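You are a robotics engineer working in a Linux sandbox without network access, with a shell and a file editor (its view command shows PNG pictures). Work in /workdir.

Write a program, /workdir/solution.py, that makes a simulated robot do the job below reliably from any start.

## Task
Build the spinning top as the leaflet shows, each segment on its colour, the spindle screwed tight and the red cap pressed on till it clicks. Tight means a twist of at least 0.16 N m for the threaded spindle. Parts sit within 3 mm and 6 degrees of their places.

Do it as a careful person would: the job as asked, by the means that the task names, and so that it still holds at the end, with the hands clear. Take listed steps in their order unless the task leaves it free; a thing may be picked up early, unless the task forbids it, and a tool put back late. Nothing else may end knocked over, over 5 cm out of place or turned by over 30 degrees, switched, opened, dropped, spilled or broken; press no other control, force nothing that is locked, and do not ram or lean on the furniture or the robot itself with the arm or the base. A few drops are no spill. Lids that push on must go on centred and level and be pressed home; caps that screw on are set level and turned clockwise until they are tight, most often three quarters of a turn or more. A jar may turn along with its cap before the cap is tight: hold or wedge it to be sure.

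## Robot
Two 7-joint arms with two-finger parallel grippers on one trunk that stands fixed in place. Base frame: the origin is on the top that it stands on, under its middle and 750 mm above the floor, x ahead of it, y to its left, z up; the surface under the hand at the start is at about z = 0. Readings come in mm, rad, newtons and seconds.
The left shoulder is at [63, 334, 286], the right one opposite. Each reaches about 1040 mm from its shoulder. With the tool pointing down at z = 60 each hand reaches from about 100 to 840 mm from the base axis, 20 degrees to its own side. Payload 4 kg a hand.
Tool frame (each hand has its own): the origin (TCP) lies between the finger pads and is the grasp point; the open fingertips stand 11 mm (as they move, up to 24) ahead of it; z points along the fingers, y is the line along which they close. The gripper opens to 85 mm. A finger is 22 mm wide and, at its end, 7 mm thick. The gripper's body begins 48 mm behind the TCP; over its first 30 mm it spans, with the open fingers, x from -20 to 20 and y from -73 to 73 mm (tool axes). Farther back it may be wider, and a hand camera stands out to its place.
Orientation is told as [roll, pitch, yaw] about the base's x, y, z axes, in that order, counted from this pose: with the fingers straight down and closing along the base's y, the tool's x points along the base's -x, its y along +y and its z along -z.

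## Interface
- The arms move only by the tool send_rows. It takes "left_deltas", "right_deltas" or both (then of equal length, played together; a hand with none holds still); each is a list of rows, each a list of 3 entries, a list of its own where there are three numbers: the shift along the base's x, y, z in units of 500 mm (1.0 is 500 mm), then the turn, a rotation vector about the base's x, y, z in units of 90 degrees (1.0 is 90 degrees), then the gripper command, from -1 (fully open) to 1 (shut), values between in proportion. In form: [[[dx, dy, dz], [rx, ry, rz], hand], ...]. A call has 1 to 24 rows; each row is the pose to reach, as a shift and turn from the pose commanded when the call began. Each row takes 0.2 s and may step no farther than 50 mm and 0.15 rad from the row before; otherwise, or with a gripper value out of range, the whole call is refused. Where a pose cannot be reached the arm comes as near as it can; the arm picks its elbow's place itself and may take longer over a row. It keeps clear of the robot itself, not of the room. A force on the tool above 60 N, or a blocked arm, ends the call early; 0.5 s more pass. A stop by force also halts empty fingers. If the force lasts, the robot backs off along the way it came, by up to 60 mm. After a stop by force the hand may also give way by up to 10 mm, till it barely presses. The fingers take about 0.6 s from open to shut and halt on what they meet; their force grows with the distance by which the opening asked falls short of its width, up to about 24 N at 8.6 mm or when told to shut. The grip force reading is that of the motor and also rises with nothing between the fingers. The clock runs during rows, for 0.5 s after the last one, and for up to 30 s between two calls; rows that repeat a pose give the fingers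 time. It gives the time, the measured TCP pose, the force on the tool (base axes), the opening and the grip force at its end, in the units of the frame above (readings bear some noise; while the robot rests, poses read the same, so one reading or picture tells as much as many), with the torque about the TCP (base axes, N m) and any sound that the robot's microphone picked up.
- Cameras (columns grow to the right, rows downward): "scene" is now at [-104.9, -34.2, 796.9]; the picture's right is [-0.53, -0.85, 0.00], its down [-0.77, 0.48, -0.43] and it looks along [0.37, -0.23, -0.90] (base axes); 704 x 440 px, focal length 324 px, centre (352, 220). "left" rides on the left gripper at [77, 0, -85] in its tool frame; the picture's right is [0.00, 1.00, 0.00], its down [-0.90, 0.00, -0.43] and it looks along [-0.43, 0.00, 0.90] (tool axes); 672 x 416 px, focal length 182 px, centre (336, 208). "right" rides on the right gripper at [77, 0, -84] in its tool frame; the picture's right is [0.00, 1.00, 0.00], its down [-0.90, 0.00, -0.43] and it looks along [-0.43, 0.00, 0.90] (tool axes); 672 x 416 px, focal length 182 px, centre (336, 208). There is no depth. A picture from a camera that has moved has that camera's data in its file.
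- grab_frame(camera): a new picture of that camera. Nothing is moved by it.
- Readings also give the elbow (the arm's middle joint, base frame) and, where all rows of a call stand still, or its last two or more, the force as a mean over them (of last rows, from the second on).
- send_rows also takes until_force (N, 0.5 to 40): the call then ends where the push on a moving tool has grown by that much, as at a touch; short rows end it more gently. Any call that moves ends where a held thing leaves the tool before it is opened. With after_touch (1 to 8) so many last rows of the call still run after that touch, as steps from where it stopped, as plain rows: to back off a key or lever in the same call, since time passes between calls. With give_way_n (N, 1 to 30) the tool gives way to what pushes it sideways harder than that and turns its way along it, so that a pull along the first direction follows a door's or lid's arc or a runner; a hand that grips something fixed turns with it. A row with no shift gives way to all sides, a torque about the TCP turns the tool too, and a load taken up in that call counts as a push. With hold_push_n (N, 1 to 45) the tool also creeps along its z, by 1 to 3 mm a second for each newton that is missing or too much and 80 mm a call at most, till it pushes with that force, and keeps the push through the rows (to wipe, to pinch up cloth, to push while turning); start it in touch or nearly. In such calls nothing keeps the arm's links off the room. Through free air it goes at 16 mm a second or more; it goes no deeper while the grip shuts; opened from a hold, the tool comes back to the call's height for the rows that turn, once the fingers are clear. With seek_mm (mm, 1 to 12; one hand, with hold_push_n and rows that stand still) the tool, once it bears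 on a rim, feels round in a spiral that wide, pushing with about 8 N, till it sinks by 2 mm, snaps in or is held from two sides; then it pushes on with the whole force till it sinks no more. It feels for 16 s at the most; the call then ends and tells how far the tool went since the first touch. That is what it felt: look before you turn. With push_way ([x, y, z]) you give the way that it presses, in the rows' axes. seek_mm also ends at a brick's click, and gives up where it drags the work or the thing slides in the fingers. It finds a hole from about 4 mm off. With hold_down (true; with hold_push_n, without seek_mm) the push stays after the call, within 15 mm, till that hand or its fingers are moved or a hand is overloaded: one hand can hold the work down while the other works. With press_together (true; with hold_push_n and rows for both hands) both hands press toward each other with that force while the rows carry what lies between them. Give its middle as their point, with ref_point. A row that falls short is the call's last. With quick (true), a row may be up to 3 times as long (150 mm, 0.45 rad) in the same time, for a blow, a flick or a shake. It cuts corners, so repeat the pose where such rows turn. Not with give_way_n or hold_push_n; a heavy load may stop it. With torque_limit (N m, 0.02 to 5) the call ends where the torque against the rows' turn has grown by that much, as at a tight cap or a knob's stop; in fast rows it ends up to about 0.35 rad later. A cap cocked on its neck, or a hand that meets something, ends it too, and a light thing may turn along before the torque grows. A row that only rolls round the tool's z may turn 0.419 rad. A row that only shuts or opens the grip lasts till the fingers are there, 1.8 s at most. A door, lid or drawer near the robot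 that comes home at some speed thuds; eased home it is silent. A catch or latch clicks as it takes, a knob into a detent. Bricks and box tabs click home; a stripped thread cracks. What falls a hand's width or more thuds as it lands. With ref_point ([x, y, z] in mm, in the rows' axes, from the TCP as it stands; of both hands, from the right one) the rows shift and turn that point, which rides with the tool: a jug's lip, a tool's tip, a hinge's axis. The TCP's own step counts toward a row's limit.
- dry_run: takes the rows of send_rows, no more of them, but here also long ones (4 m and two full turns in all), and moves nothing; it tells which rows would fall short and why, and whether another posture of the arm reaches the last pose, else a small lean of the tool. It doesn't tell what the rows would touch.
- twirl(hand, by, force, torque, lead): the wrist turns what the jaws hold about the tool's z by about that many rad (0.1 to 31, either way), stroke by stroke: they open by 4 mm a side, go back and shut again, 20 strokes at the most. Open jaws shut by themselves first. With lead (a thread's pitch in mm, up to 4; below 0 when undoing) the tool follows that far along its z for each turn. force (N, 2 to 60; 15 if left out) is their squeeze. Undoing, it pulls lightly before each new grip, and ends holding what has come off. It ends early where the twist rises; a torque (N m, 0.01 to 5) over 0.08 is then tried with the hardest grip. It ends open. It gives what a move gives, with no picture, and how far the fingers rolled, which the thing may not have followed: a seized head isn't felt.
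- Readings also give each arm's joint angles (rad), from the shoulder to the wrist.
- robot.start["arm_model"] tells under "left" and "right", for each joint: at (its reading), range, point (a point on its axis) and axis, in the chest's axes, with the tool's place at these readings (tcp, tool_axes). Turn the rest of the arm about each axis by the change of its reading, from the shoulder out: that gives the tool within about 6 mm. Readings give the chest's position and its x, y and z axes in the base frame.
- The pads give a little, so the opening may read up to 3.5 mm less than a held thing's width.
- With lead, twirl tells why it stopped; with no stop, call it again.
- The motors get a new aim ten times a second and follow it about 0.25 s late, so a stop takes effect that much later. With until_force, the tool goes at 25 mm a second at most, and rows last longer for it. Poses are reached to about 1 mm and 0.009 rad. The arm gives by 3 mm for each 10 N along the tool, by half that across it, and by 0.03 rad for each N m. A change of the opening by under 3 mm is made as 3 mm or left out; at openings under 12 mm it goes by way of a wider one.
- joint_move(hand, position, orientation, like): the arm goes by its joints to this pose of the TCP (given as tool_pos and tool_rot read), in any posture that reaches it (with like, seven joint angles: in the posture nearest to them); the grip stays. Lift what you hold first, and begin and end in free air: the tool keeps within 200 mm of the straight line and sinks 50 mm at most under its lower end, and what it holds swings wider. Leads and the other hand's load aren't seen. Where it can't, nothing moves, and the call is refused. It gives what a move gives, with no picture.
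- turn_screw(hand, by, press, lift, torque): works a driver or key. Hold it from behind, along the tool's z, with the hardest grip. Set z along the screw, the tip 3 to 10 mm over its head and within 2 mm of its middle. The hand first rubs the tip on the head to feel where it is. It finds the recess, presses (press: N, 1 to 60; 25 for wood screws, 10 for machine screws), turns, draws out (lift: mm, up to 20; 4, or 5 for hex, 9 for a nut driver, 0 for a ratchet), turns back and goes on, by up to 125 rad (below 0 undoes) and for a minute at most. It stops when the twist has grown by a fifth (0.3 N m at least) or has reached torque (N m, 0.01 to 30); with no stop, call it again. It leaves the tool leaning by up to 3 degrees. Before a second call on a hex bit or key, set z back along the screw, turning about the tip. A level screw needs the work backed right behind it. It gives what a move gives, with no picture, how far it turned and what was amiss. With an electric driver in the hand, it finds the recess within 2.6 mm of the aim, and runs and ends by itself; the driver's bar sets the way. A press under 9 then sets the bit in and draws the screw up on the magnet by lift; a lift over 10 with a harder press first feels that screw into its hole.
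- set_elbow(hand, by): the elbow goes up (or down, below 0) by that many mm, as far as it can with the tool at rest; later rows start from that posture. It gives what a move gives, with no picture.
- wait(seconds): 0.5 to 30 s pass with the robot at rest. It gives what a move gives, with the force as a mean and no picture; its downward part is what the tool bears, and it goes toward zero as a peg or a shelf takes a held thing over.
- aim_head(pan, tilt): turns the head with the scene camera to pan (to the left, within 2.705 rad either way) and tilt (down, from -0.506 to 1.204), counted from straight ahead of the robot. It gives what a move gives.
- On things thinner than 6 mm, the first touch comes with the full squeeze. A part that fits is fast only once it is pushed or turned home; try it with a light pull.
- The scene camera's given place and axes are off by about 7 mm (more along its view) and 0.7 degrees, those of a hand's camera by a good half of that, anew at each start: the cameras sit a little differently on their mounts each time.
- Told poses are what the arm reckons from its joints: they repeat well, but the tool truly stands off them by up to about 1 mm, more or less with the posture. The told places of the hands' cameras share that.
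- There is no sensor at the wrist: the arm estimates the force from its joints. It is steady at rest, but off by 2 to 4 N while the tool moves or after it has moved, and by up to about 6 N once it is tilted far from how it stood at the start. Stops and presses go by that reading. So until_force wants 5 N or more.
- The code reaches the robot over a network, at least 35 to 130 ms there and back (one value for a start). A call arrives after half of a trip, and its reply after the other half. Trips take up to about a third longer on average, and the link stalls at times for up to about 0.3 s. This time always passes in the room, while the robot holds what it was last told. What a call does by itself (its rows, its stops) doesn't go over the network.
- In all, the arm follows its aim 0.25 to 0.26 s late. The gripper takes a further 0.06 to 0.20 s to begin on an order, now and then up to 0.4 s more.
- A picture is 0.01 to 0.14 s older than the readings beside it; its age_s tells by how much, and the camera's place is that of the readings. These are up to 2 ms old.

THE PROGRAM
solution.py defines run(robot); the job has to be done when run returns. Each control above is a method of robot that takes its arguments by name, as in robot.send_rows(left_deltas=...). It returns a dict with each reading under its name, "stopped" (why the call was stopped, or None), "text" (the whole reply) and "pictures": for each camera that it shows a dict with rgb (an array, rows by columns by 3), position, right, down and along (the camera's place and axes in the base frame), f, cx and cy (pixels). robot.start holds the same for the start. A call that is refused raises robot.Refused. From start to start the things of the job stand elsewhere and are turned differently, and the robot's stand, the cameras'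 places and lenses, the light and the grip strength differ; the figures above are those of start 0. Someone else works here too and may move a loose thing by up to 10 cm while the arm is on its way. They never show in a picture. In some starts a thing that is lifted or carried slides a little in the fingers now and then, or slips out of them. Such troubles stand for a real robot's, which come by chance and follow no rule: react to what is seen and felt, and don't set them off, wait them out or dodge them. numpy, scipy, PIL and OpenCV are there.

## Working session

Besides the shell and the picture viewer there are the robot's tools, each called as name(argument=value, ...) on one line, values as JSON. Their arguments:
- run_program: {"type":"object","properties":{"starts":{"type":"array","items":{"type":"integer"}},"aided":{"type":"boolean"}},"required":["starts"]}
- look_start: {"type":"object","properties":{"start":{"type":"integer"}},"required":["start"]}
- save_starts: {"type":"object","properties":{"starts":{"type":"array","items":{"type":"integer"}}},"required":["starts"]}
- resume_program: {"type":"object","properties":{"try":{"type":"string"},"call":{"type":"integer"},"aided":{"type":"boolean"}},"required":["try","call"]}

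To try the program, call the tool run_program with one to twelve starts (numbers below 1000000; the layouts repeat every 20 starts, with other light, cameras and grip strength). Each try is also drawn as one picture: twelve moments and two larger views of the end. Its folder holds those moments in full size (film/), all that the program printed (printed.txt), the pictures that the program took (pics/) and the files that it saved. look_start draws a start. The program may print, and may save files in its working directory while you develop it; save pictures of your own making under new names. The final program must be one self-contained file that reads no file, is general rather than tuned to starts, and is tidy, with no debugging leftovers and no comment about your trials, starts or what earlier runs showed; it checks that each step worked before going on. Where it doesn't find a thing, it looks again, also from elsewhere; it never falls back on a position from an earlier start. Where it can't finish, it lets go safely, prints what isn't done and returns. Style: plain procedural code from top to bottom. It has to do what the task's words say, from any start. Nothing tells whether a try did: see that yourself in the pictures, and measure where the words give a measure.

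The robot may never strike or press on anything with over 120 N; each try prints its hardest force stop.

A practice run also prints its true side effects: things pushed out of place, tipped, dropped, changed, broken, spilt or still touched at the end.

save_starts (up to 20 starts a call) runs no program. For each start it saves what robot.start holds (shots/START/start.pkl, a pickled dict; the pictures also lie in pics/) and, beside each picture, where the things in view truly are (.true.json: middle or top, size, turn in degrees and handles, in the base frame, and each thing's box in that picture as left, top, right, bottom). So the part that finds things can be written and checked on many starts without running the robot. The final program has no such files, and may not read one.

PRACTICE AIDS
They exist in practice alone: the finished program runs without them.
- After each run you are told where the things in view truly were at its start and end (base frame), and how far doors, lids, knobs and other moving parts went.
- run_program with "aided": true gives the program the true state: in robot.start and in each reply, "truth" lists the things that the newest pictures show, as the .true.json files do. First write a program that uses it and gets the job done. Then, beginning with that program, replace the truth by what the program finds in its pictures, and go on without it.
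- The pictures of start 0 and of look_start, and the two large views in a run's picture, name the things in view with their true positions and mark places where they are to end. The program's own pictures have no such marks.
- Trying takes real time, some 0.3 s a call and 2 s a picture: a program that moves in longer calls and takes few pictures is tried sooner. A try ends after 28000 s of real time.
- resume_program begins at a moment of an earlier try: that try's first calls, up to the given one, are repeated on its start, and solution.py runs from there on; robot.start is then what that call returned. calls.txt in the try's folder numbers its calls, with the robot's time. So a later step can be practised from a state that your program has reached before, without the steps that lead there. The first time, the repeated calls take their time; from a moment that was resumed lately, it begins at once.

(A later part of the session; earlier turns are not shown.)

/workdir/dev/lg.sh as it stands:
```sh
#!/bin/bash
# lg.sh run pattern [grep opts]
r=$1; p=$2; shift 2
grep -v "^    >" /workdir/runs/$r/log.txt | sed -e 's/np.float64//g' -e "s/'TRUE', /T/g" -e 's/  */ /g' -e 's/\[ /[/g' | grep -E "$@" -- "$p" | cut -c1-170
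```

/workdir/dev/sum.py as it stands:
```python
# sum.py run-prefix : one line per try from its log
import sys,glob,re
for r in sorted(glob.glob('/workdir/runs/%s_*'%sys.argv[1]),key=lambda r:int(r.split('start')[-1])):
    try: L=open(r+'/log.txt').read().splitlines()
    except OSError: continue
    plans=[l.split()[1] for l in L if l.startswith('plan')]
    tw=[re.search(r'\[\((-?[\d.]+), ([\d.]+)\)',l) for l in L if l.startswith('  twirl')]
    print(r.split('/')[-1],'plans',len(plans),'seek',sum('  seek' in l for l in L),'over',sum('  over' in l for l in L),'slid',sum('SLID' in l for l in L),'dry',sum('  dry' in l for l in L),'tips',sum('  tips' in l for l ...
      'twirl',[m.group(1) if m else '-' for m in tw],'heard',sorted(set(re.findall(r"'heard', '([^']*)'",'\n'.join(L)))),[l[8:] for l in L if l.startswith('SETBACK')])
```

run_program(starts=[21,29,31,13], aided=true)

```text
start 21: the program ran to its end; ended at 761 s after 396 calls; force stops 0; side effects: none; picture: runs/026_start21/film.png
truly, at the start (base frame, mm): ballast weight middle [259.0, 285.0, 13.0], turned -94.0 degrees; colour segment middle [343.0, 124.0, 10.0], turned 68.0 degrees; colour segment middle [353.0, 206.0, 10.0], turned 100.0 degrees; colour segment middle [79.0, 75.0, 10.0], turned 80.0 degrees; dome lid middle [249.0, -194.0, 18.0], turned -48.0 degrees; grip sleeve middle [186.0, 37.0, 19.0], turned -27.0 degrees; threaded spindle middle [419.0, -372.0, 10.0], turned -29.0 degrees; end cap middle [186.0, -395.0, 11.0], turned -60.0 degrees; leaflet middle [550.0, -47.0, 133.0], turned -85.0 degrees; spinning top body middle [293.0, -40.0, 62.0], turned -90.0 degrees
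truly, at the end (base frame, mm): ballast weight middle [293.0, -40.0, 68.0], turned 136.0 degrees; colour segment middle [293.0, -69.0, 74.0], turned -91.0 degrees; colour segment middle [319.0, -25.0, 74.0], turned 29.0 degrees; colour segment middle [268.0, -25.0, 74.0], turned 149.0 degrees; dome lid middle [293.0, -40.0, 86.0], turned 29.0 degrees; grip sleeve middle [293.0, -41.0, 139.0], turned -155.0 degrees; threaded spindle middle [293.0, -40.0, 137.0], turned 59.0 degrees; end cap middle [293.0, -40.0, 172.0], turned 58.0 degrees; wafer cone middle [387.0, -782.0, 49.0], turned -90.0 degrees; wafer rim middle [277.0, -765.0, 9.0], turned -98.0 degrees
The top is built.

start 29: the program ran to its end; ended at 745 s after 372 calls; force stops 0; side effects: none; picture: runs/026_start29/film.png
truly, at the start (base frame, mm): ballast weight middle [65.0, 133.0, 13.0], turned 54.0 degrees; colour segment middle [164.0, 82.0, 10.0], turned -86.0 degrees; colour segment middle [305.0, 254.0, 10.0], turned 103.0 degrees; colour segment middle [486.0, 245.0, 10.0], turned -118.0 degrees; dome lid middle [164.0, -134.0, 18.0], turned -147.0 degrees; grip sleeve middle [361.0, -269.0, 19.0], turned -37.0 degrees; threaded spindle middle [291.0, -120.0, 10.0], turned 138.0 degrees; end cap middle [306.0, -257.0, 11.0], turned -91.0 degrees; leaflet middle [566.0, -28.0, 133.0], turned -90.0 degrees; spinning top body middle [293.0, 10.0, 62.0], turned -90.0 degrees
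truly, at the end (base frame, mm): ballast weight middle [293.0, 10.0, 68.0], turned -70.0 degrees; colour segment middle [293.0, -20.0, 74.0], turned -92.0 degrees; colour segment middle [320.0, 25.0, 74.0], turned 28.0 degrees; colour segment middle [268.0, 26.0, 74.0], turned 149.0 degrees; dome lid middle [293.0, 10.0, 86.0], turned 28.0 degrees; grip sleeve middle [294.0, 10.0, 139.0], turned 90.0 degrees; threaded spindle middle [293.0, 10.0, 137.0], turned 37.0 degrees; end cap middle [293.0, 10.0, 172.0], turned 29.0 degrees; wafer cone middle [387.0, -732.0, 49.0], turned -90.0 degrees; wafer rim middle [277.0, -715.0, 9.0], turned -98.0 degrees; wafer cone middle [387.0, -800.0, 49.0], turned -90.0 degrees
The top is built.

start 31: the program ran to its end; ended at 832 s after 456 calls; force stops 0; side effects: none; picture: runs/026_start31/film.png
truly, at the start (base frame, mm): ballast weight middle [389.0, -21.0, 13.0], turned 178.0 degrees; colour segment middle [203.0, 286.0, 10.0], turned -56.0 degrees; colour segment middle [211.0, 130.0, 10.0], turned -167.0 degrees; colour segment middle [306.0, 61.0, 10.0], turned 171.0 degrees; dome lid middle [48.0, -180.0, 18.0], turned 140.0 degrees; grip sleeve middle [309.0, -280.0, 19.0], turned -6.0 degrees; threaded spindle middle [372.0, -342.0, 10.0], turned -106.0 degrees; end cap middle [395.0, -121.0, 11.0], turned -117.0 degrees; leaflet middle [547.0, -87.0, 133.0], turned -86.0 degrees; spinning top body middle [293.0, -90.0, 62.0], turned -90.0 degrees
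truly, at the end (base frame, mm): ballast weight middle [293.0, -89.0, 69.0], turned -133.0 degrees; colour segment middle [292.0, -119.0, 75.0], turned -92.0 degrees; colour segment middle [319.0, -76.0, 75.0], turned 28.0 degrees; colour segment middle [268.0, -73.0, 75.0], turned 148.0 degrees; dome lid middle [293.0, -90.0, 86.0], turned -93.0 degrees; grip sleeve middle [294.0, -90.0, 139.0], turned 115.0 degrees; threaded spindle middle [293.0, -90.0, 137.0], turned 56.0 degrees; end cap middle [293.0, -90.0, 172.0], turned -27.0 degrees
Setback: the yellow slipped out of the fingers
Setback: the lid slipped out of the fingers
The top is built.

start 13: the program ran to its end; ended at 1009 s after 586 calls; force stops 0; side effects: none; picture: runs/026_start13/film.png
truly, at the start (base frame, mm): ballast weight middle [322.0, 76.0, 13.0], turned 96.0 degrees; colour segment middle [390.0, 188.0, 10.0], turned 90.0 degrees; colour segment middle [113.0, 105.0, 10.0], turned -98.0 degrees; colour segment middle [140.0, -26.0, 10.0], turned -62.0 degrees; dome lid middle [289.0, -425.0, 18.0], turned -101.0 degrees; threaded spindle middle [131.0, -240.0, 10.0], turned -123.0 degrees; end cap middle [259.0, -282.0, 11.0], turned 29.0 degrees; leaflet middle [533.0, -141.0, 133.0], turned -91.0 degrees; spinning top body middle [293.0, -90.0, 62.0], turned -90.0 degrees; wafer cone middle [387.0, -832.0, 49.0], turned -90.0 degrees; wafer rim middle [277.0, -815.0, 9.0], turned -98.0 degrees; wafer cone middle [387.0, -900.0, 49.0], turned -90.0 degrees; wooden cone stand middle [387.0, -900.0, 33.0], turned -90.0 degrees
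truly, at the end (base frame, mm): ballast weight middle [293.0, -90.0, 68.0], turned -178.0 degrees; colour segment middle [293.0, -119.0, 74.0], turned -90.0 degrees; colour segment middle [319.0, -75.0, 74.0], turned 29.0 degrees; colour segment middle [267.0, -74.0, 74.0], turned 149.0 degrees; dome lid middle [293.0, -90.0, 86.0], turned 89.0 degrees; grip sleeve middle [294.0, -90.0, 139.0], turned 20.0 degrees; threaded spindle middle [293.0, -90.0, 137.0], turned 52.0 degrees; end cap middle [293.0, -90.0, 172.0], turned -135.0 degrees
Setback: the ballast slipped out of the fingers
Setback: the lid slipped out of the fingers
Setback: the cap slipped out of the fingers
The top is built.
```

```bash
cd /workdir; python3 dev/sum.py 026; for s in 21 29 31 13; do echo == $s; dev/lg.sh 026_start$s 'calibrated|^plan|held|down|SETB' | cut -c1-130; done | head -230
```

```text
026_start13 plans 15 seek 0 over 8 slid 4 dry 0 tips 0 twirl ['-176.0', '-65.0', '53.0', '51.0'] heard ['snap'] ['the ballast slipped out of the fingers 104.8', 'the lid slipped out of the fingers 400.6', 'the cap slipped out of the fingers 907.2']
026_start21 plans 12 seek 0 over 8 slid 0 dry 0 tips 0 twirl ['-168.0', '-56.0', '59.0', '58.0'] heard ['snap'] []
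026_start29 plans 10 seek 0 over 8 slid 2 dry 0 tips 0 twirl ['-178.0', '-58.0', '39.0', '35.0'] heard ['snap'] []
026_start31 plans 11 seek 0 over 8 slid 1 dry 0 tips 0 twirl ['-171.0', '-60.0', '58.0', '55.0'] heard ['snap'] ['the yellow slipped out of the fingers 182.2', 'the lid slipped out of the fingers 354.1']
== 21
calibrated left [-3.76 -4. 0.04] [0.05 -0.27 -0.01] [292.74 -40.03 0.01] -90.24 0.97 49.7
calibrated right [2. 2.44 -0.31] [-0.22 0.24 0.04] [293.3 -39.56 -0.02] -89.89 0.98 83.8
plan ballast right 0 0 fit [258.45, 280.51, 34.4, -0.1, 0.0]
 held [-0.81 -0.26 34.5 ] 0.74 (T[0.1, -0.2, -0.0], 0, -88.3)
 down [293.84 -39.49 54.8 ] [0.1 -0.3 0.9] hand): the force on the tool changed by as mu 19.2 126.5
plan red left 180 0 fit [340.52, 117.4, 34.0, 4.39, 0.0]
 held [-0.68 0.93 34.2 ] 0.5 (T[-0.2, -1.1, -0.0], 0, -0.4)
 down [292.27 -65.45 63.7 ] [-0.1 -0.3 0.7] nd): the force on the tool changed by as much 12.0 176.7
plan yellow right 180 0 fit [352.2, 202.0, 34.0, 1.66, 0.0]
plan yellow right 180 0 fit [354.02, 202.44, 34.0, -1.39, 0.0]
 held [0.3 -0.27 33.5 ] 0.85 (T[-1.0, 0.0, 0.0], 0, 0.0)
 down [315.29 -26.33 63.8 ] [0.6 1. 1.3] and): the force on the tool changed by as muc 12.0 231.0
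plan blue right 180 0 fit [80.41, 68.4, 34.0, 4.59, 0.0]
 held [0.2 -0.15 33.9 ] 0.85 (T[-0.7, 0.4, -0.0], 0, 0.4)
 down [271.03 -27.01 64. ] [-2. 0.4 1.5] and): the force on the tool changed by as muc 12.0 274.1
plan lid left 0 0 fit [250.45, -193.82, 47.11, 0.22, 0.0]
plan lid left 60 0 fit [248.55, -194.66, 47.11, 1.24, 0.0]
 held [0.75 0.84 47.3 ] 0.41 (T[-0.8, -1.3, 0.0], 0, -59.9)
 down [292.9 -41.18 68. ] [0.1 1.6 0.5] and): the force on the tool changed by as muc 24.7 327.8
plan spindle right 180 -30 70 [429.49, -370.65, 28.71, 3.06, -0.52]
 held [-31.09 -0.27 34.01] 0.81 (T[-0.5, 0.7, 0.2], 100, 157.4)
 down [0.48 -0.77 0.29] [1.7 1.4 2. ] False
plan spindle right 0 0 fit [435.32, -560.74, 27.52, -2.36, 0.0]
 held [-0.21 -0.14 27.7 ] 0.96 (T[-0.1, -0.4, 0.0], 0, -175.7)
 down [293.2 -39.14 111.1 ] [-1.5 -0.4 4.4] None 26.9 412.7
plan sleeve right 0 0 fit [187.78, 35.5, 38.25, -0.1, 0.0]
 held [0.12 -0.21 38.5 ] 1.0 (T[-1.1, -0.1, -0.0], 0, -21.3)
 down [292.96 -39.44 120.2 ] [-1.1 -0.9 -0.3] hand): the force on the tool changed by as mu 22.1 665.1
plan cap left 225 -20 -20 [189.2, -393.01, 29.34, 3.98, -0.35]
 held [7.05 0.44 27.88] 0.49 (T[1.1, 0.2, -1.1], 0, -62.9)
 down [0.29 -0.71 -0.15] [-0.3 2.4 3.8] False
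plan cap left 0 0 fit [260.28, -280.8, 27.02, -0.52, 0.0]
 held [0.72 0.34 26.8 ] 1.0 (T[0.4, 0.5, -0.6], 0, -63.0)
 down [292.48 -39.81 162.5 ] [0. 1.2 4.7] None 25.9 746.9
== 29
calibrated left [0.55 2.48 -0.5 ] [-0.05 -0.23 -0.14] [292.88 9.94 -0.02] -89.98 0.91 54.6
calibrated right [-0.88 1.39 -7.87] [-0.17 0.15 0.07] [292.95 9.86 -0.08] -89.85 0.98 85.7
plan ballast right 0 0 fit [66.63, 132.51, 34.4, 0.05, 0.0]
 held [-0.15 0.03 34.5 ] 0.68 (T[-0.3, 0.2, 0.0], 0, 51.1)
 down [292.8 9.65 56.2 ] [-2.5 0.3 0.3] hand): the force on the tool changed by as mu 19.0 127.4
plan red right 0 0 fit [165.47, 85.72, 34.0, -1.43, 0.0]
 held [-0.54 0.12 33.4 ] 0.94 (T[1.3, -0.5, -0.0], 0, -0.1)
 down [293.29 -15.5 63.6 ] [-0.8 0.7 6.1] None 11.9 172.4
plan yellow right 180 0 fit [306.79, 247.31, 34.0, -1.34, 0.0]
 held [0.16 0.15 33.9 ] 0.96 (T[0.4, 0.3, 0.0], 0, 0.1)
 down [314.97 22.46 60.48] [-1.2 0.2 1.7] None 11.9 217.3
plan blue left 0 0 fit [490.52, 247.46, 34.0, -1.93, 0.0]
 held [0.31 -0.11 34. ] 0.69 (T[0.7, 0.4, -0.0], 0, 0.3)
 down [271.09 23.46 64. ] [-1.8 0.4 0.9] nd): the force on the tool changed by as much 11.9 258.1
plan lid left 0 0 fit [164.64, -134.4, 47.11, -0.46, 0.0]
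 held [0.03 -0.11 47.2 ] 0.46 (T[-0.3, 0.4, -0.0], 0, -119.2)
 down [292.65 9.62 67.9 ] [-0.4 -0.6 0.8] and): the force on the tool changed by as muc 25.2 306.8
plan spindle left 0 0 0 [291.87, -121.3, 26.49, 2.4, 0.0]
 held [32.45 -0.16 11.12] 0.79 (T[0.5, -0.2, -0.1], 100, -169.1)
 down [0.26 -0.38 0.01] [-1.2 -0.1 2.1] True
plan spindle right 180 -30 70 [306.14, -140.21, 28.71, 3.15, -0.52]
 held [-30.94 0.39 33.07] 0.77 (T[0.6, -0.4, -0.4], 100, -124.0)
 down [0.72 0.24 -0.94] [-3.4 -0.2 5. ] False
plan spindle right 0 0 fit [120.57, 140.55, 27.52, -3.15, 0.0]
 held [0.24 0.26 27.4 ] 0.94 (T[0.5, -1.0, -0.0], 0, 166.4)
 down [292.99 9.61 111.4 ] [-0.1 1.8 0.8] and): the force on the tool changed by as muc 26.5 433.9
plan sleeve left 0 0 fit [363.42, -270.66, 38.25, -0.1, 0.0]
 held [-0.3 -0.08 38.6 ] 1.0 (T[0.1, 0.7, 0.0], 0, -31.3)
 down [293.01 10.28 120.5 ] [-3. 0.8 1.8] and): the force on the tool changed by as muc 21.8 684.3
plan cap left 0 0 fit [307.79, -256.78, 27.02, 0.0, 0.0]
 held [0.37 -0.06 26.8 ] 0.96 (T[0.6, 0.3, -0.6], 0, -91.0)
 down [292.66 9.96 162.5 ] [-0.2 0.8 4.9] None 25.8 730.5
== 31
calibrated left [-0.65 2.29 -0.33] [-0.37 -0.02 -0.02] [293.04 -89.76 -0.02] -90.05 0.89 46.0
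calibrated right [0.73 -1.37 -4.85] [0.11 0.13 0.1 ] [292.53 -89.88 -0.04] -89.97 0.95 75.8
plan ballast right 180 0 fit [393.01, -22.48, 34.4, 3.04, 0.0]
 held [-0.37 -0.38 34.7 ] 0.48 (T[1.1, 0.8, 0.0], 0, -176.3)
 down [292.66 -90.19 54.6 ] [0.3 -0.5 -1.4] hand): the force on the tool changed by as mu 19.2 107.8
plan red right 180 0 fit [205.76, 293.34, 34.0, 2.21, 0.0]
 held [0.41 -0.45 34.3 ] 0.93 (T[0.1, 0.2, -0.0], 0, -0.2)
 down [293.35 -115.08 63.5 ] [0.2 0.6 -0.3] and): the force on the tool changed by as muc 12.0 146.4
plan yellow right 180 0 fit [218.38, 133.57, 34.0, 0.21, 0.0]
 held [-0.17 -0.32 33.9 ] 0.41 (T[0.3, 0.2, 0.0], 0, 0.6)
SETBACK the yellow slipped out of the fingers 182.2
plan yellow right 163 0 fit [226.05, 115.13, 34.0, -0.61, 0.0]
 held [0.13 -0.41 33.9 ] 0.73 (T[-0.5, 0.6, -0.0], 0, 0.6)
 down [314.55 -77.25 64.19] [-1. 1.7 4.2] None 12.0 283.6
plan blue left 0 0 fit [313.27, 60.53, 34.0, -3.33, 0.0]
 held [0.64 -0.33 34. ] 0.89 (T[0.4, 0.4, -0.0], 0, 0.0)
 down [271.34 -76.61 63.7 ] [0.6 -0.7 6.8] None 12.0 321.9
plan lid left 300 0 fit [44.63, -175.83, 47.11, 5.61, 0.0]
 held [-0.08 -0.21 47.8 ] 0.46 (T[0.1, -0.1, 0.0], 0, 119.9)
SETBACK the lid slipped out of the fingers 354.1
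plan lid left 0 0 fit [104.68, -156.76, 47.11, 0.39, 0.0]
 held [-0.12 -0.17 46.5 ] 0.43 (T[-0.5, 0.1, 0.0], 0, 179.4)
 down [293.37 -90.27 67.9 ] [-0.3 -1.1 5.2] None 25.2 448.7
plan spindle right 180 -30 70 [372.02, -357.68, 28.71, 1.66, -0.52]
 held [-30.7 -0.41 33.17] 0.7 (T[0.9, 0.6, -0.6], 100, 159.4)
 down [0.04 0.25 -0.02] [-0.3 1.7 2. ] True
plan spindle right 0 0 fit [435.16, -629.91, 27.52, -2.36, 0.0]
 held [-0.54 -0.35 27.7 ] 0.96 (T[0.7, 0.8, 0.0], 0, -179.1)
 down [292.35 -90.35 110.6 ] [-0.3 -0.3 -1.6] and): the force on the tool changed by as muc 26.8 534.4
plan sleeve left 0 0 fit [308.27, -283.09, 38.25, 0.0, 0.0]
 held [0.12 -0.27 38.1 ] 0.98 (T[0.1, 0.4, 0.0], 0, -6.0)
 down [294.1 -90.09 120.6 ] [-2. 1.3 7.3] None 22.0 785.6
plan cap right 135 0 fit [397.58, -123.6, 27.02, 2.36, 0.0]
 held [-0.31 -0.39 26.8 ] 0.81 (T[1.0, 0.6, -0.6], 0, -117.0)
 down [292.66 -89.81 162.9 ] [0.5 -0.4 4.2] None 26.0 821.8
== 13
calibrated left [-1.74 3.78 4.69] [-0.31 -0.32 -0.1 ] [293.02 -90.01 0.03] -90.31 0.92 49.4
calibrated right [0.56 -1.13 -14.34] [-0.17 -0.04 -0.03] [292.81 -90.14 -0.13] -89.57 0.97 78.3
plan ballast left 0 0 fit [322.32, 76.47, 34.4, 0.1, 0.0]
 held [-0.39 -0.02 34.7 ] 0.64 (T[0.3, -0.1, 0.0], 0, 90.3)
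SETBACK the ballast slipped out of the fingers 104.8
plan ballast left 135 0 fit [316.04, 52.56, 34.4, 2.46, 0.0]
 held [-0.21 -0.21 35.2 ] 0.72 (T[0.8, 0.3, 0.0], 0, -161.7)
 down [293.47 -89.94 54.8 ] [0.3 0. -0.2] and): the force on the tool changed by as muc 19.4 206.8
plan red left 180 0 fit [390.86, 182.65, 34.0, 4.64, 0.0]
 held [-0.49 -0.2 34.1 ] 0.67 (T[0.7, 0.4, 0.0], 0, -0.2)
 down [292.86 -115.38 63.9 ] [-1.1 1.2 0.7] nd): the force on the tool changed by as much 12.2 250.7
plan yellow right -17 0 fit [114.62, 109.58, 34.0, -2.08, 0.0]
 held [0.39 -0.16 33.6 ] 0.89 (T[0.7, 0.2, -0.0], 0, -1.0)
 down [315.7 -77.91 63.8 ] [-0.8 1.4 2.6] and): the force on the tool changed by as muc 12.2 300.5
plan blue left 180 0 fit [137.7, -22.3, 34.0, 2.16, 0.0]
 held [-0.15 -0.17 33.8 ] 0.94 (T[0.5, 0.3, -0.0], 0, 0.2)
 down [271.14 -77.3 63.91] [-1.1 0.9 4.6] None 12.2 343.9
plan lid right 120 -20 -20 [290.29, -428.2, 49.42, 2.41, -0.35]
 held [12.19 -0.23 48.15] 0.89 (T[0.5, 0.6, -0.2], 0, -120.5)
 down [0.29 0.27 -0.18] [0.1 2.1 1.4] True
plan lid right 0 0 fit [330.24, -489.74, 47.11, 0.53, 0.0]
 held [0.4 -0.05 46.5 ] 0.4 (T[-0.7, -0.5, -0.0], 0, -121.0)
SETBACK the lid slipped out of the fingers 400.6
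plan lid right 60 0 fit [321.86, -414.94, 47.11, 1.49, 0.0]
 held [0.1 -0.32 47.2 ] 0.71 (T[0.0, 0.3, 0.0], 0, -60.8)
 down [292.72 -89.45 69.33] [0.3 -0.3 2.9] hand): the force on the tool changed by as mu 25.1 488.2
plan spindle left 0 -15 -15 [132.92, -235.61, 28.5, -2.13, -0.26]
 held [30.04 -0.22 4.96] 0.61 (T[0.5, 0.2, -1.2], 99, 175.2)
 down [0.74 -0.17 -0.81] [-1.6 0.6 4.1] False
plan spindle right 180 -30 70 [193.6, 80.3, 28.71, 4.45, -0.52]
 held [-31.34 -0.36 33.1 ] 0.81 (T[1.3, 0.3, -0.8], 99, 173.8)
 down [0.49 0.13 0.03] [-2.5 0.3 0. ] True
plan spindle right 0 0 fit [120.6, 140.27, 27.52, -3.15, 0.0]
 held [-0.59 -0.18 27.3 ] 0.9 (T[0.7, 0.8, -0.0], 0, -177.8)
 down [292.6 -90.3 111.59] [-0.9 1.7 2.2] and): the force on the tool changed by as muc 26.2 608.9
plan sleeve right 120 -45 -45 [103.03, -416.11, 38.92, 2.09, -0.79]
 held [19.3 -0.18 35.8 ] 0.76 (T[0.5, 0.2, -0.5], 0, 154.0)
 down [-0.15 -0.6 -0.1 ] [-1.3 3.2 0.4] True
plan sleeve right 0 0 fit [294.68, -525.42, 38.25, 0.79, 0.0]
 held [-0.18 -0.14 37.9 ] 1.0 (T[0.7, 0.3, 0.0], 0, 153.9)
 down [292.97 -90.13 119.9 ] [-0.2 1.9 2.6] hand): the force on the tool changed by as mu 22.0 877.1
plan cap left 0 0 fit [258.87, -282.76, 27.02, 0.05, 0.0]
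 held [-0.33 -0.16 27.3 ] 0.94 (T[0.1, 0.2, -0.6], 0, 26.1)
SETBACK the cap slipped out of the fingers 907.2
plan cap left 165 0 fit [270.92, -238.85, 27.02, 0.8, 0.0]
 held [-0.38 -0.19 27.2 ] 0.71 (T[0.8, 0.0, -0.6], 0, -89.7)
 down [292.9 -89.55 162.7 ] [-0.6 0.4 3.1] None 25.5 995.6
```

```bash
cd /workdir; dev/lg.sh 026_start31 'after|twirl|colour|rests|over|body'; grep -h "rests" runs/022_*/log.txt | wc -l
```

```text
 body [0.29 -0.04] -0.0 0.93
 over [0.15 0.43 68.94] 102.2
 after [0.26 -0.03 55. ] 0.72 (T[294.0, -90.0, 68.0], -131.0, 0)
 body [0.02 0.09] 0.1 0.99
 over [0.66 -0.09 20.14] 144.0
 after [0.01 0.97 64. ] 0.86 (T[293.0, -120.0, 74.0], -90.0, 0)
 colour 0.95
 rests [(' segment', [293.0, -120.0, 74.0], -90.0, 0), (' segment', [222.0, 117.0, 10.0], 163.0, 0), (' segment', [306.0, 61.0, 10.0], 171.0, 0)]
 after [3.47 0.49 64. ] 0.5 (T[293.0, -120.0, 74.0], -90.0, 0)
 colour 0.22
 body [-0.24 -0.26] 0.2 1.0
 over [0.07 0.3 20.43] 281.4
 after [-0.15 0.09 64. ] 0.73 (T[319.0, -75.0, 74.0], 31.0, 0)
 colour 0.85
 body [0.06 0.02] 0.1 1.0
 over [0.24 0.58 19.71] 319.8
 after [-1.17 0.79 64. ] 0.62 (T[267.0, -75.0, 74.0], 150.0, 0)
 colour 0.88
 rests [('dome lid', [105.0, -157.0, 18.0], -154.0, 0)]
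 after [-1.04 -0.41 68. ] 0.22 (T[105.0, -157.0, 18.0], -154.0, 0)
 body [0. 0.] 0.0 0.0
 over [-0.47 -0.02 55.82] 444.1
 after [0.13 -0.01 68. ] 0.75 (T[293.0, -90.0, 86.0], -91.0, 0)
 over [0.32 0.03 19.74] 532.6
 twirl None 16.9 [293. -89.8 136. -0.16 0.01] [1.752, 0.803, 1.548, 2.149, -0.901, 1.176, -3.06] [(-171.0, 142.0), (-94.0, 63.0)]
 twirl None 16.9 [293. -89.6 132.2 -0.16 -0. ] [1.754, 0.785, 1.524, 2.162, -0.902, 1.136, -3.067] [(-60.0, 139.0), (-95.0, 63.0)]
 twirl the twist at the wrist rose to the torque asked for 3.9 [292.8 -90.1 132.8 0.96 -0. ] [1.632, 0.525, 1.166, 2.155, -0.651, 0.878, -2.255] [(58.0, 137.0), (-92.0, 6
 twirl the twist at the wrist rose to the torque asked for 0.1 [292.6 -90.4 133.3 -2.39 0. ] [1.066, 0.326, 0.34, 2.138, -0.171, 0.702, 0.138] [(55.0, 138.0), (-93.0, 63.
 after [0.23 0.23 105.8 ] 0.93 (T[293.0, -90.0, 138.0], 55.0, 0)
 colour 0.68
 over [0.46 -0.05 65.42] 780.4
 after [0.41 -0.02 120. ] 0.69 (T[293.0, -90.0, 140.0], 114.0, 0)
 colour 0.65
 over [-0.28 0.39 24.44] 819.4
 after [0.07 -0.16 161.27] 0.76 (T[293.0, -90.0, 172.0], -27.0, 0)
 colour 0.92
 rests []
22
```

View /workdir/runs/026_start31/film.png

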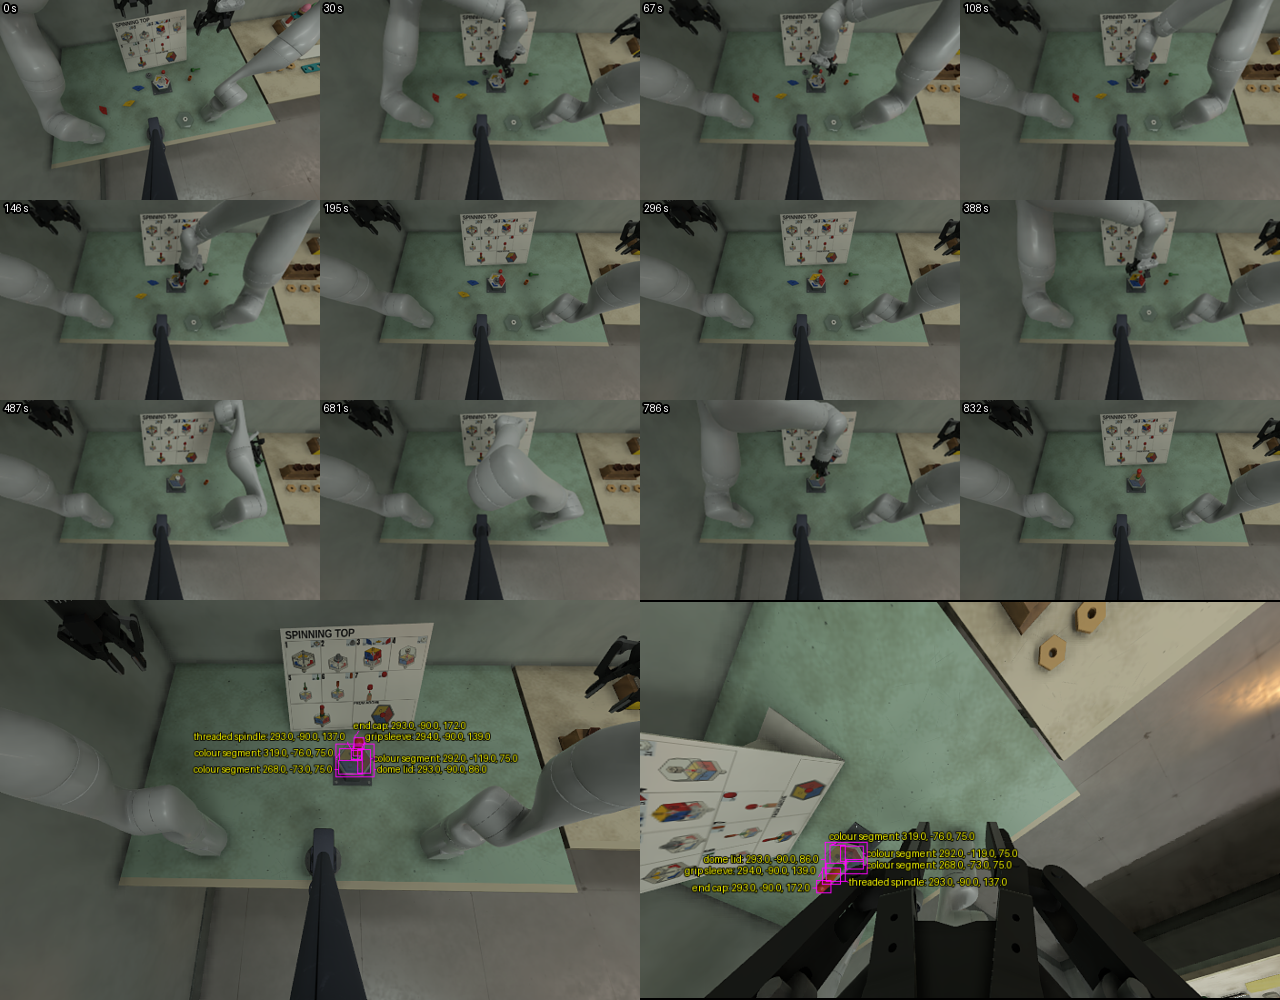

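```bash
cd /workdir; rm -rf tmp/src_ctx7a; cp -r src tmp/src_ctx7a; df -h /workdir | tail -1; du -sh runs
```

```text
/dev/vda        252G  6.2G   76G   8% /
4.7G	runs
```

run_program(starts=[32,33,34,35,36,37,38,39,40,41,42,43], aided=true)

```text
start 32: the program ran to its end; ended at 730 s after 360 calls; force stops 0; side effects: none; picture: runs/027_start32/film.png
truly, at the start (base frame, mm): ballast weight middle [371.0, 123.0, 13.0], turned 5.0 degrees; colour segment middle [382.0, 285.0, 10.0], turned 71.0 degrees; colour segment middle [377.0, 429.0, 10.0], turned 58.0 degrees; colour segment middle [193.0, 297.0, 10.0], turned 15.0 degrees; dome lid middle [287.0, -141.0, 18.0], turned -93.0 degrees; grip sleeve middle [200.0, -281.0, 19.0], turned -117.0 degrees; threaded spindle middle [368.0, -357.0, 10.0], turned 134.0 degrees; end cap middle [288.0, -258.0, 11.0], turned 106.0 degrees; leaflet middle [576.0, -9.0, 133.0], turned -101.0 degrees; spinning top body middle [293.0, 10.0, 62.0], turned -90.0 degrees
truly, at the end (base frame, mm): ballast weight middle [292.0, 10.0, 68.0], turned -116.0 degrees; colour segment middle [292.0, -20.0, 74.0], turned -91.0 degrees; colour segment middle [319.0, 25.0, 74.0], turned 28.0 degrees; colour segment middle [267.0, 25.0, 74.0], turned 148.0 degrees; dome lid middle [293.0, 10.0, 86.0], turned 29.0 degrees; grip sleeve middle [294.0, 10.0, 139.0], turned -150.0 degrees; threaded spindle middle [293.0, 10.0, 137.0], turned 37.0 degrees; end cap middle [293.0, 10.0, 172.0], turned -131.0 degrees; wafer cone middle [387.0, -732.0, 49.0], turned -90.0 degrees; wafer rim middle [277.0, -715.0, 9.0], turned -98.0 degrees; wafer cone middle [387.0, -800.0, 49.0], turned -90.0 degrees
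Setback: the ballast is not seen in its seat
The top is built.

start 33: the program ran to its end; ended at 1219 s after 716 calls; force stops 0; side effects: none; picture: runs/027_start33/film.png
truly, at the start (base frame, mm): ballast weight middle [322.0, 76.0, 13.0], turned 96.0 degrees; colour segment middle [390.0, 188.0, 10.0], turned 90.0 degrees; colour segment middle [113.0, 105.0, 10.0], turned -98.0 degrees; colour segment middle [140.0, -26.0, 10.0], turned -62.0 degrees; dome lid middle [289.0, -425.0, 18.0], turned -101.0 degrees; threaded spindle middle [131.0, -240.0, 10.0], turned -123.0 degrees; end cap middle [259.0, -282.0, 11.0], turned 29.0 degrees; leaflet middle [533.0, -141.0, 133.0], turned -91.0 degrees; spinning top body middle [293.0, -90.0, 62.0], turned -90.0 degrees; wafer cone middle [387.0, -832.0, 49.0], turned -90.0 degrees
truly, at the end (base frame, mm): ballast weight middle [292.0, -90.0, 69.0], turned -140.0 degrees; colour segment middle [292.0, -120.0, 75.0], turned -92.0 degrees; colour segment middle [319.0, -76.0, 75.0], turned 28.0 degrees; colour segment middle [268.0, -74.0, 75.0], turned 148.0 degrees; dome lid middle [293.0, -90.0, 86.0], turned 88.0 degrees; grip sleeve middle [294.0, -90.0, 139.0], turned 28.0 degrees; threaded spindle middle [293.0, -90.0, 137.0], turned 42.0 degrees; end cap middle [293.0, -90.0, 172.0], turned -168.0 degrees
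Setback: the sleeve slipped out of the fingers
Setback: the sleeve slipped out of the fingers
Setback: the cap slipped out of the fingers
The top is built.

start 34: the program ran to its end; ended at 694 s after 352 calls; force stops 0; side effects: none; picture: runs/027_start34/film.png
truly, at the start (base frame, mm): ballast weight middle [315.0, 250.0, 13.0], turned -173.0 degrees; colour segment middle [190.0, 302.0, 10.0], turned 157.0 degrees; colour segment middle [343.0, 453.0, 10.0], turned 35.0 degrees; colour segment middle [388.0, 136.0, 10.0], turned 10.0 degrees; dome lid middle [312.0, -82.0, 18.0], turned -42.0 degrees; grip sleeve middle [188.0, 156.0, 19.0], turned 143.0 degrees; threaded spindle middle [180.0, -176.0, 10.0], turned 131.0 degrees; end cap middle [491.0, -169.0, 11.0], turned 142.0 degrees; spinning top body middle [293.0, 110.0, 62.0], turned -90.0 degrees; leaflet middle [565.0, 154.0, 133.0], turned -95.0 degrees
truly, at the end (base frame, mm): ballast weight middle [293.0, 111.0, 68.0], turned -153.0 degrees; colour segment middle [292.0, 81.0, 74.0], turned -91.0 degrees; colour segment middle [319.0, 125.0, 74.0], turned 29.0 degrees; colour segment middle [267.0, 126.0, 74.0], turned 149.0 degrees; dome lid middle [293.0, 110.0, 86.0], turned 89.0 degrees; grip sleeve middle [294.0, 110.0, 139.0], turned 29.0 degrees; threaded spindle middle [293.0, 110.0, 137.0], turned 41.0 degrees; end cap middle [293.0, 110.0, 172.0], turned -50.0 degrees; wafer cone middle [387.0, -632.0, 49.0], turned -90.0 degrees; wafer rim middle [277.0, -615.0, 9.0], turned -98.0 degrees; wafer cone middle [387.0, -700.0, 49.0], turned -90.0 degrees; wooden cone stand middle [387.0, -700.0, 33.0], turned -90.0 degrees; wafer cone middle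 [387.0, -768.0, 49.0], turned -90.0 degrees
The top is built.

start 35: the program ran to its end; ended at 738 s after 361 calls; force stops 0; side effects: none; picture: runs/027_start35/film.png
truly, at the start (base frame, mm): ballast weight middle [359.0, 59.0, 13.0], turned 103.0 degrees; colour segment middle [101.0, 458.0, 10.0], turned -158.0 degrees; colour segment middle [371.0, 471.0, 10.0], turned 124.0 degrees; colour segment middle [169.0, 303.0, 10.0], turned -129.0 degrees; dome lid middle [146.0, -6.0, 18.0], turned -12.0 degrees; grip sleeve middle [248.0, -218.0, 19.0], turned -96.0 degrees; threaded spindle middle [255.0, 88.0, 10.0], turned -129.0 degrees; end cap middle [333.0, -186.0, 11.0], turned -56.0 degrees; spinning top body middle [293.0, 210.0, 62.0], turned -90.0 degrees; leaflet middle [558.0, 178.0, 133.0], turned -83.0 degrees
truly, at the end (base frame, mm): ballast weight middle [293.0, 211.0, 68.0], turned -12.0 degrees; colour segment middle [292.0, 181.0, 74.0], turned -91.0 degrees; colour segment middle [319.0, 225.0, 74.0], turned 29.0 degrees; colour segment middle [268.0, 226.0, 74.0], turned 149.0 degrees; dome lid middle [293.0, 210.0, 86.0], turned 88.0 degrees; grip sleeve middle [293.0, 210.0, 139.0], turned 54.0 degrees; threaded spindle middle [293.0, 210.0, 137.0], turned 7.0 degrees; end cap middle [293.0, 210.0, 172.0], turned 100.0 degrees; wafer cone middle [387.0, -532.0, 49.0], turned -90.0 degrees; wafer cone middle [387.0, -600.0, 49.0], turned -90.0 degrees; wafer cone middle [387.0, -668.0, 49.0], turned -90.0 degrees; wafer rim middle [277.0, -515.0, 9.0], turned -98.0 degrees; wooden cone stand middle [387.0, -600.0, 33.0], turned -90.0 degrees
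The top is built.

start 36: the program ran to its end; ended at 886 s after 489 calls; force stops 0; side effects: none; picture: runs/027_start36/film.png
truly, at the start (base frame, mm): ballast weight middle [190.0, 384.0, 13.0], turned 61.0 degrees; colour segment middle [172.0, 236.0, 10.0], turned -43.0 degrees; colour segment middle [526.0, 326.0, 10.0], turned -74.0 degrees; colour segment middle [370.0, 227.0, 10.0], turned 163.0 degrees; dome lid middle [376.0, -400.0, 18.0], turned -57.0 degrees; grip sleeve middle [187.0, -154.0, 19.0], turned 176.0 degrees; threaded spindle middle [292.0, -206.0, 10.0], turned -54.0 degrees; end cap middle [222.0, -211.0, 11.0], turned -95.0 degrees; leaflet middle [568.0, -18.0, 133.0], turned -93.0 degrees; spinning top body middle [293.0, 10.0, 62.0], turned -90.0 degrees
truly, at the end (base frame, mm): ballast weight middle [294.0, 10.0, 68.0], turned -95.0 degrees; colour segment middle [292.0, -20.0, 74.0], turned -91.0 degrees; colour segment middle [319.0, 25.0, 74.0], turned 28.0 degrees; colour segment middle [268.0, 25.0, 75.0], turned 148.0 degrees; dome lid middle [293.0, 10.0, 86.0], turned 149.0 degrees; grip sleeve middle [293.0, 10.0, 139.0], turned -156.0 degrees; threaded spindle middle [293.0, 10.0, 137.0], turned 50.0 degrees; end cap middle [293.0, 10.0, 172.0], turned 20.0 degrees; wafer cone middle [387.0, -732.0, 49.0], turned -90.0 degrees; wafer rim middle [277.0, -715.0, 9.0], turned -98.0 degrees; wafer cone middle [387.0, -800.0, 49.0], turned -90.0 degrees
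Setback: the blue does not go down into its seat
Setback: the lid slipped out of the fingers
The top is built.

start 37: the program ran to its end; ended at 518 s after 408 calls; force stops 0; side effects: none; picture: runs/027_start37/film.png
truly, at the start (base frame, mm): ballast weight middle [297.0, 347.0, 13.0], turned 32.0 degrees; colour segment middle [111.0, 153.0, 10.0], turned 112.0 degrees; colour segment middle [319.0, 503.0, 10.0], turned -92.0 degrees; colour segment middle [238.0, 228.0, 10.0], turned 10.0 degrees; dome lid middle [190.0, -192.0, 18.0], turned -36.0 degrees; grip sleeve middle [305.0, -123.0, 19.0], turned -91.0 degrees; threaded spindle middle [352.0, -248.0, 10.0], turned -16.0 degrees; end cap middle [134.0, -18.0, 11.0], turned -16.0 degrees; leaflet middle [530.0, 92.0, 133.0], turned -71.0 degrees; spinning top body middle [293.0, 110.0, 62.0], turned -90.0 degrees
truly, at the end (base frame, mm): ballast weight middle [293.0, 110.0, 68.0], turned 134.0 degrees; colour segment middle [293.0, 80.0, 74.0], turned -90.0 degrees; colour segment middle [319.0, 125.0, 74.0], turned 30.0 degrees; colour segment middle [267.0, 125.0, 74.0], turned 150.0 degrees; dome lid middle [294.0, 74.0, 87.0], turned 27.0 degrees; grip sleeve middle [305.0, -123.0, 19.0], turned -91.0 degrees; threaded spindle middle [352.0, -248.0, 10.0], turned -16.0 degrees; end cap middle [134.0, -18.0, 11.0], turned -16.0 degrees; wafer cone middle [387.0, -632.0, 49.0], turned -90.0 degrees; wafer rim middle [277.0, -615.0, 9.0], turned -98.0 degrees; wafer cone middle [387.0, -700.0, 49.0], turned -90.0 degrees; wooden cone stand middle [387.0, -700.0, 33.0], turned -90.0 degrees; wafer cone middle [387.0, -768.0, 49.0], turned -90.0 degrees
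Setback: the ballast is not seen in its seat
Setback: the lid slipped out of the fingers
Setback: no way to the lid was found
Setback: no way to the lid was found
Setback: no way to the lid was found
Setback: no way to the lid was found
Setback: no way to the lid was found
Setback: no way to the lid was found
Setback: no way to the lid was found
Setback: no way to the lid was found
Setback: no way to the lid was found
Setback: no way to the lid was found
Setback: no way to the lid was found
Not done: lid, spindle, sleeve, cap

start 38: the program ran to its end; ended at 696 s after 349 calls; force stops 0; side effects: none; picture: runs/027_start38/film.png
truly, at the start (base frame, mm): ballast weight middle [224.0, 96.0, 13.0], turned -137.0 degrees; colour segment middle [177.0, 192.0, 10.0], turned 2.0 degrees; colour segment middle [396.0, 231.0, 10.0], turned 136.0 degrees; colour segment middle [351.0, 123.0, 10.0], turned 155.0 degrees; dome lid middle [71.0, -166.0, 18.0], turned -28.0 degrees; grip sleeve middle [278.0, -157.0, 19.0], turned 70.0 degrees; threaded spindle middle [482.0, -400.0, 10.0], turned -33.0 degrees; end cap middle [333.0, -313.0, 11.0], turned 137.0 degrees; leaflet middle [553.0, 54.0, 133.0], turned -91.0 degrees; spinning top body middle [293.0, -40.0, 62.0], turned -90.0 degrees
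truly, at the end (base frame, mm): ballast weight middle [293.0, -40.0, 69.0], turned -153.0 degrees; colour segment middle [292.0, -70.0, 75.0], turned -92.0 degrees; colour segment middle [320.0, -27.0, 74.0], turned 28.0 degrees; colour segment middle [268.0, -24.0, 75.0], turned 149.0 degrees; dome lid middle [293.0, -40.0, 86.0], turned 148.0 degrees; grip sleeve middle [293.0, -39.0, 139.0], turned 115.0 degrees; threaded spindle middle [293.0, -40.0, 137.0], turned 37.0 degrees; end cap middle [293.0, -40.0, 172.0], turned -25.0 degrees; wafer cone middle [387.0, -782.0, 49.0], turned -90.0 degrees; wafer rim middle [277.0, -765.0, 9.0], turned -98.0 degrees
The top is built.

start 39: the program ran to its end; ended at 806 s after 433 calls; force stops 0; side effects: none; picture: runs/027_start39/film.png
truly, at the start (base frame, mm): ballast weight middle [370.0, -145.0, 13.0], turned 52.0 degrees; colour segment middle [449.0, 408.0, 10.0], turned 111.0 degrees; colour segment middle [402.0, 24.0, 10.0], turned 179.0 degrees; colour segment middle [303.0, 168.0, 10.0], turned 94.0 degrees; dome lid middle [61.0, -114.0, 18.0], turned 177.0 degrees; grip sleeve middle [275.0, -411.0, 19.0], turned -20.0 degrees; threaded spindle middle [242.0, -111.0, 10.0], turned 161.0 degrees; end cap middle [159.0, -254.0, 11.0], turned 65.0 degrees; leaflet middle [536.0, 99.0, 133.0], turned -91.0 degrees; spinning top body middle [293.0, 10.0, 62.0], turned -90.0 degrees; wafer cone middle [387.0, -732.0, 49.0], turned -90.0 degrees; wafer cone middle [387.0, -800.0, 49.0], turned -90.0 degrees
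truly, at the end (base frame, mm): ballast weight middle [294.0, 10.0, 68.0], turned -140.0 degrees; colour segment middle [293.0, -20.0, 74.0], turned -90.0 degrees; colour segment middle [319.0, 25.0, 74.0], turned 29.0 degrees; colour segment middle [268.0, 25.0, 74.0], turned 150.0 degrees; dome lid middle [293.0, 10.0, 86.0], turned -91.0 degrees; grip sleeve middle [294.0, 10.0, 139.0], turned -142.0 degrees; threaded spindle middle [293.0, 10.0, 137.0], turned 37.0 degrees; end cap middle [293.0, 10.0, 172.0], turned -26.0 degrees; wafer cone middle [387.0, -732.0, 49.0], turned -90.0 degrees; wafer rim middle [277.0, -715.0, 9.0], turned -98.0 degrees; wafer cone middle [387.0, -800.0, 49.0], turned -90.0 degrees
The top is built.

start 40: the program ran to its end; ended at 694 s after 372 calls; force stops 0; side effects: none; picture: runs/027_start40/film.png
truly, at the start (base frame, mm): ballast weight middle [348.0, -49.0, 13.0], turned 8.0 degrees; colour segment middle [109.0, 35.0, 10.0], turned 129.0 degrees; colour segment middle [283.0, 63.0, 10.0], turned 38.0 degrees; colour segment middle [93.0, -158.0, 10.0], turned 132.0 degrees; dome lid middle [347.0, -358.0, 18.0], turned 121.0 degrees; grip sleeve middle [179.0, -634.0, 19.0], turned -9.0 degrees; threaded spindle middle [487.0, -425.0, 10.0], turned -148.0 degrees; end cap middle [239.0, -639.0, 11.0], turned 13.0 degrees; leaflet middle [550.0, -91.0, 133.0], turned -88.0 degrees; wafer cone middle [387.0, -932.0, 49.0], turned -90.0 degrees; spinning top body middle [293.0, -190.0, 62.0], turned -90.0 degrees; wafer rim middle [277.0, -915.0, 9.0], turned -98.0 degrees; wafer cone middle [387.0, -1000.0, 49.0], turned -90.0 degrees
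truly, at the end (base frame, mm): ballast weight middle [293.0, -190.0, 68.0], turned 128.0 degrees; colour segment middle [293.0, -219.0, 74.0], turned -91.0 degrees; colour segment middle [319.0, -175.0, 74.0], turned 29.0 degrees; colour segment middle [268.0, -174.0, 74.0], turned 150.0 degrees; dome lid middle [293.0, -190.0, 86.0], turned -91.0 degrees; grip sleeve middle [293.0, -189.0, 139.0], turned 33.0 degrees; threaded spindle middle [293.0, -190.0, 137.0], turned -82.0 degrees; end cap middle [293.0, -190.0, 172.0], turned -137.0 degrees
The top is built.

start 41: the program ran to its end; ended at 748 s after 368 calls; force stops 0; side effects: none; picture: runs/027_start41/film.png
truly, at the start (base frame, mm): ballast weight middle [259.0, 285.0, 13.0], turned -94.0 degrees; colour segment middle [343.0, 124.0, 10.0], turned 68.0 degrees; colour segment middle [353.0, 206.0, 10.0], turned 100.0 degrees; colour segment middle [79.0, 75.0, 10.0], turned 80.0 degrees; dome lid middle [249.0, -194.0, 18.0], turned -48.0 degrees; grip sleeve middle [186.0, 37.0, 19.0], turned -27.0 degrees; threaded spindle middle [419.0, -372.0, 10.0], turned -29.0 degrees; end cap middle [185.0, -395.0, 11.0], turned -60.0 degrees; spinning top body middle [293.0, -40.0, 62.0], turned -90.0 degrees; leaflet middle [550.0, -47.0, 133.0], turned -85.0 degrees
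truly, at the end (base frame, mm): ballast weight middle [292.0, -40.0, 68.0], turned 136.0 degrees; colour segment middle [293.0, -70.0, 74.0], turned -90.0 degrees; colour segment middle [319.0, -25.0, 74.0], turned 30.0 degrees; colour segment middle [267.0, -25.0, 74.0], turned 150.0 degrees; dome lid middle [293.0, -40.0, 86.0], turned 91.0 degrees; grip sleeve middle [293.0, -39.0, 139.0], turned -146.0 degrees; threaded spindle middle [293.0, -40.0, 137.0], turned 79.0 degrees; end cap middle [293.0, -40.0, 172.0], turned 55.0 degrees; wafer cone middle [387.0, -782.0, 49.0], turned -90.0 degrees; wafer rim middle [277.0, -765.0, 9.0], turned -98.0 degrees
The top is built.

start 42: the program ran to its end; ended at 713 s after 342 calls; force stops 0; side effects: none; picture: runs/027_start42/film.png
truly, at the start (base frame, mm): ballast weight middle [387.0, 185.0, 13.0], turned -157.0 degrees; colour segment middle [422.0, 286.0, 10.0], turned 49.0 degrees; colour segment middle [185.0, 347.0, 10.0], turned -138.0 degrees; colour segment middle [62.0, 122.0, 10.0], turned -140.0 degrees; dome lid middle [338.0, -146.0, 18.0], turned -53.0 degrees; grip sleeve middle [284.0, 114.0, 19.0], turned 18.0 degrees; threaded spindle middle [106.0, -106.0, 10.0], turned 26.0 degrees; end cap middle [366.0, -344.0, 11.0], turned 107.0 degrees; leaflet middle [537.0, -25.0, 133.0], turned -90.0 degrees; spinning top body middle [293.0, 10.0, 62.0], turned -90.0 degrees
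truly, at the end (base frame, mm): ballast weight middle [293.0, 9.0, 68.0], turned -58.0 degrees; colour segment middle [293.0, -20.0, 74.0], turned -90.0 degrees; colour segment middle [319.0, 25.0, 74.0], turned 30.0 degrees; colour segment middle [267.0, 25.0, 74.0], turned 150.0 degrees; dome lid middle [293.0, 10.0, 86.0], turned 90.0 degrees; grip sleeve middle [293.0, 10.0, 139.0], turned 7.0 degrees; threaded spindle middle [293.0, 10.0, 137.0], turned 50.0 degrees; end cap middle [293.0, 10.0, 172.0], turned -40.0 degrees; wafer cone middle [387.0, -732.0, 49.0], turned -90.0 degrees; wafer rim middle [277.0, -715.0, 9.0], turned -98.0 degrees; wafer cone middle [387.0, -800.0, 49.0], turned -90.0 degrees
The top is built.

start 43: the program ran to its end; ended at 998 s after 554 calls; force stops 0; side effects: none; picture: runs/027_start43/film.png
truly, at the start (base frame, mm): ballast weight middle [324.0, 330.0, 13.0], turned -86.0 degrees; colour segment middle [137.0, 471.0, 10.0], turned 44.0 degrees; colour segment middle [187.0, 141.0, 10.0], turned 20.0 degrees; colour segment middle [315.0, 244.0, 10.0], turned -23.0 degrees; dome lid middle [306.0, -64.0, 18.0], turned -68.0 degrees; grip sleeve middle [237.0, -177.0, 19.0], turned -92.0 degrees; threaded spindle middle [180.0, -20.0, 10.0], turned -165.0 degrees; end cap middle [171.0, -276.0, 11.0], turned 59.0 degrees; spinning top body middle [293.0, 110.0, 62.0], turned -90.0 degrees; leaflet middle [574.0, 147.0, 133.0], turned -86.0 degrees
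truly, at the end (base frame, mm): ballast weight middle [294.0, 110.0, 68.0], turned -36.0 degrees; colour segment middle [292.0, 80.0, 74.0], turned -92.0 degrees; colour segment middle [320.0, 124.0, 74.0], turned 28.0 degrees; colour segment middle [268.0, 126.0, 75.0], turned 148.0 degrees; dome lid middle [293.0, 110.0, 86.0], turned -152.0 degrees; grip sleeve middle [293.0, 109.0, 139.0], turned 59.0 degrees; threaded spindle middle [293.0, 110.0, 137.0], turned 38.0 degrees; end cap middle [293.0, 110.0, 172.0], turned -60.0 degrees; wafer cone middle [387.0, -632.0, 49.0], turned -90.0 degrees; wafer rim middle [277.0, -615.0, 9.0], turned -98.0 degrees; wafer cone middle [387.0, -700.0, 49.0], turned -90.0 degrees; wooden cone stand middle [387.0, -700.0, 33.0], turned -90.0 degrees; wafer cone middle [387.0, -768.0, 49.0], turned -90.0 degrees
Setback: the yellow slipped out of the fingers
Setback: the cap slipped out of the fingers
The top is built.
```

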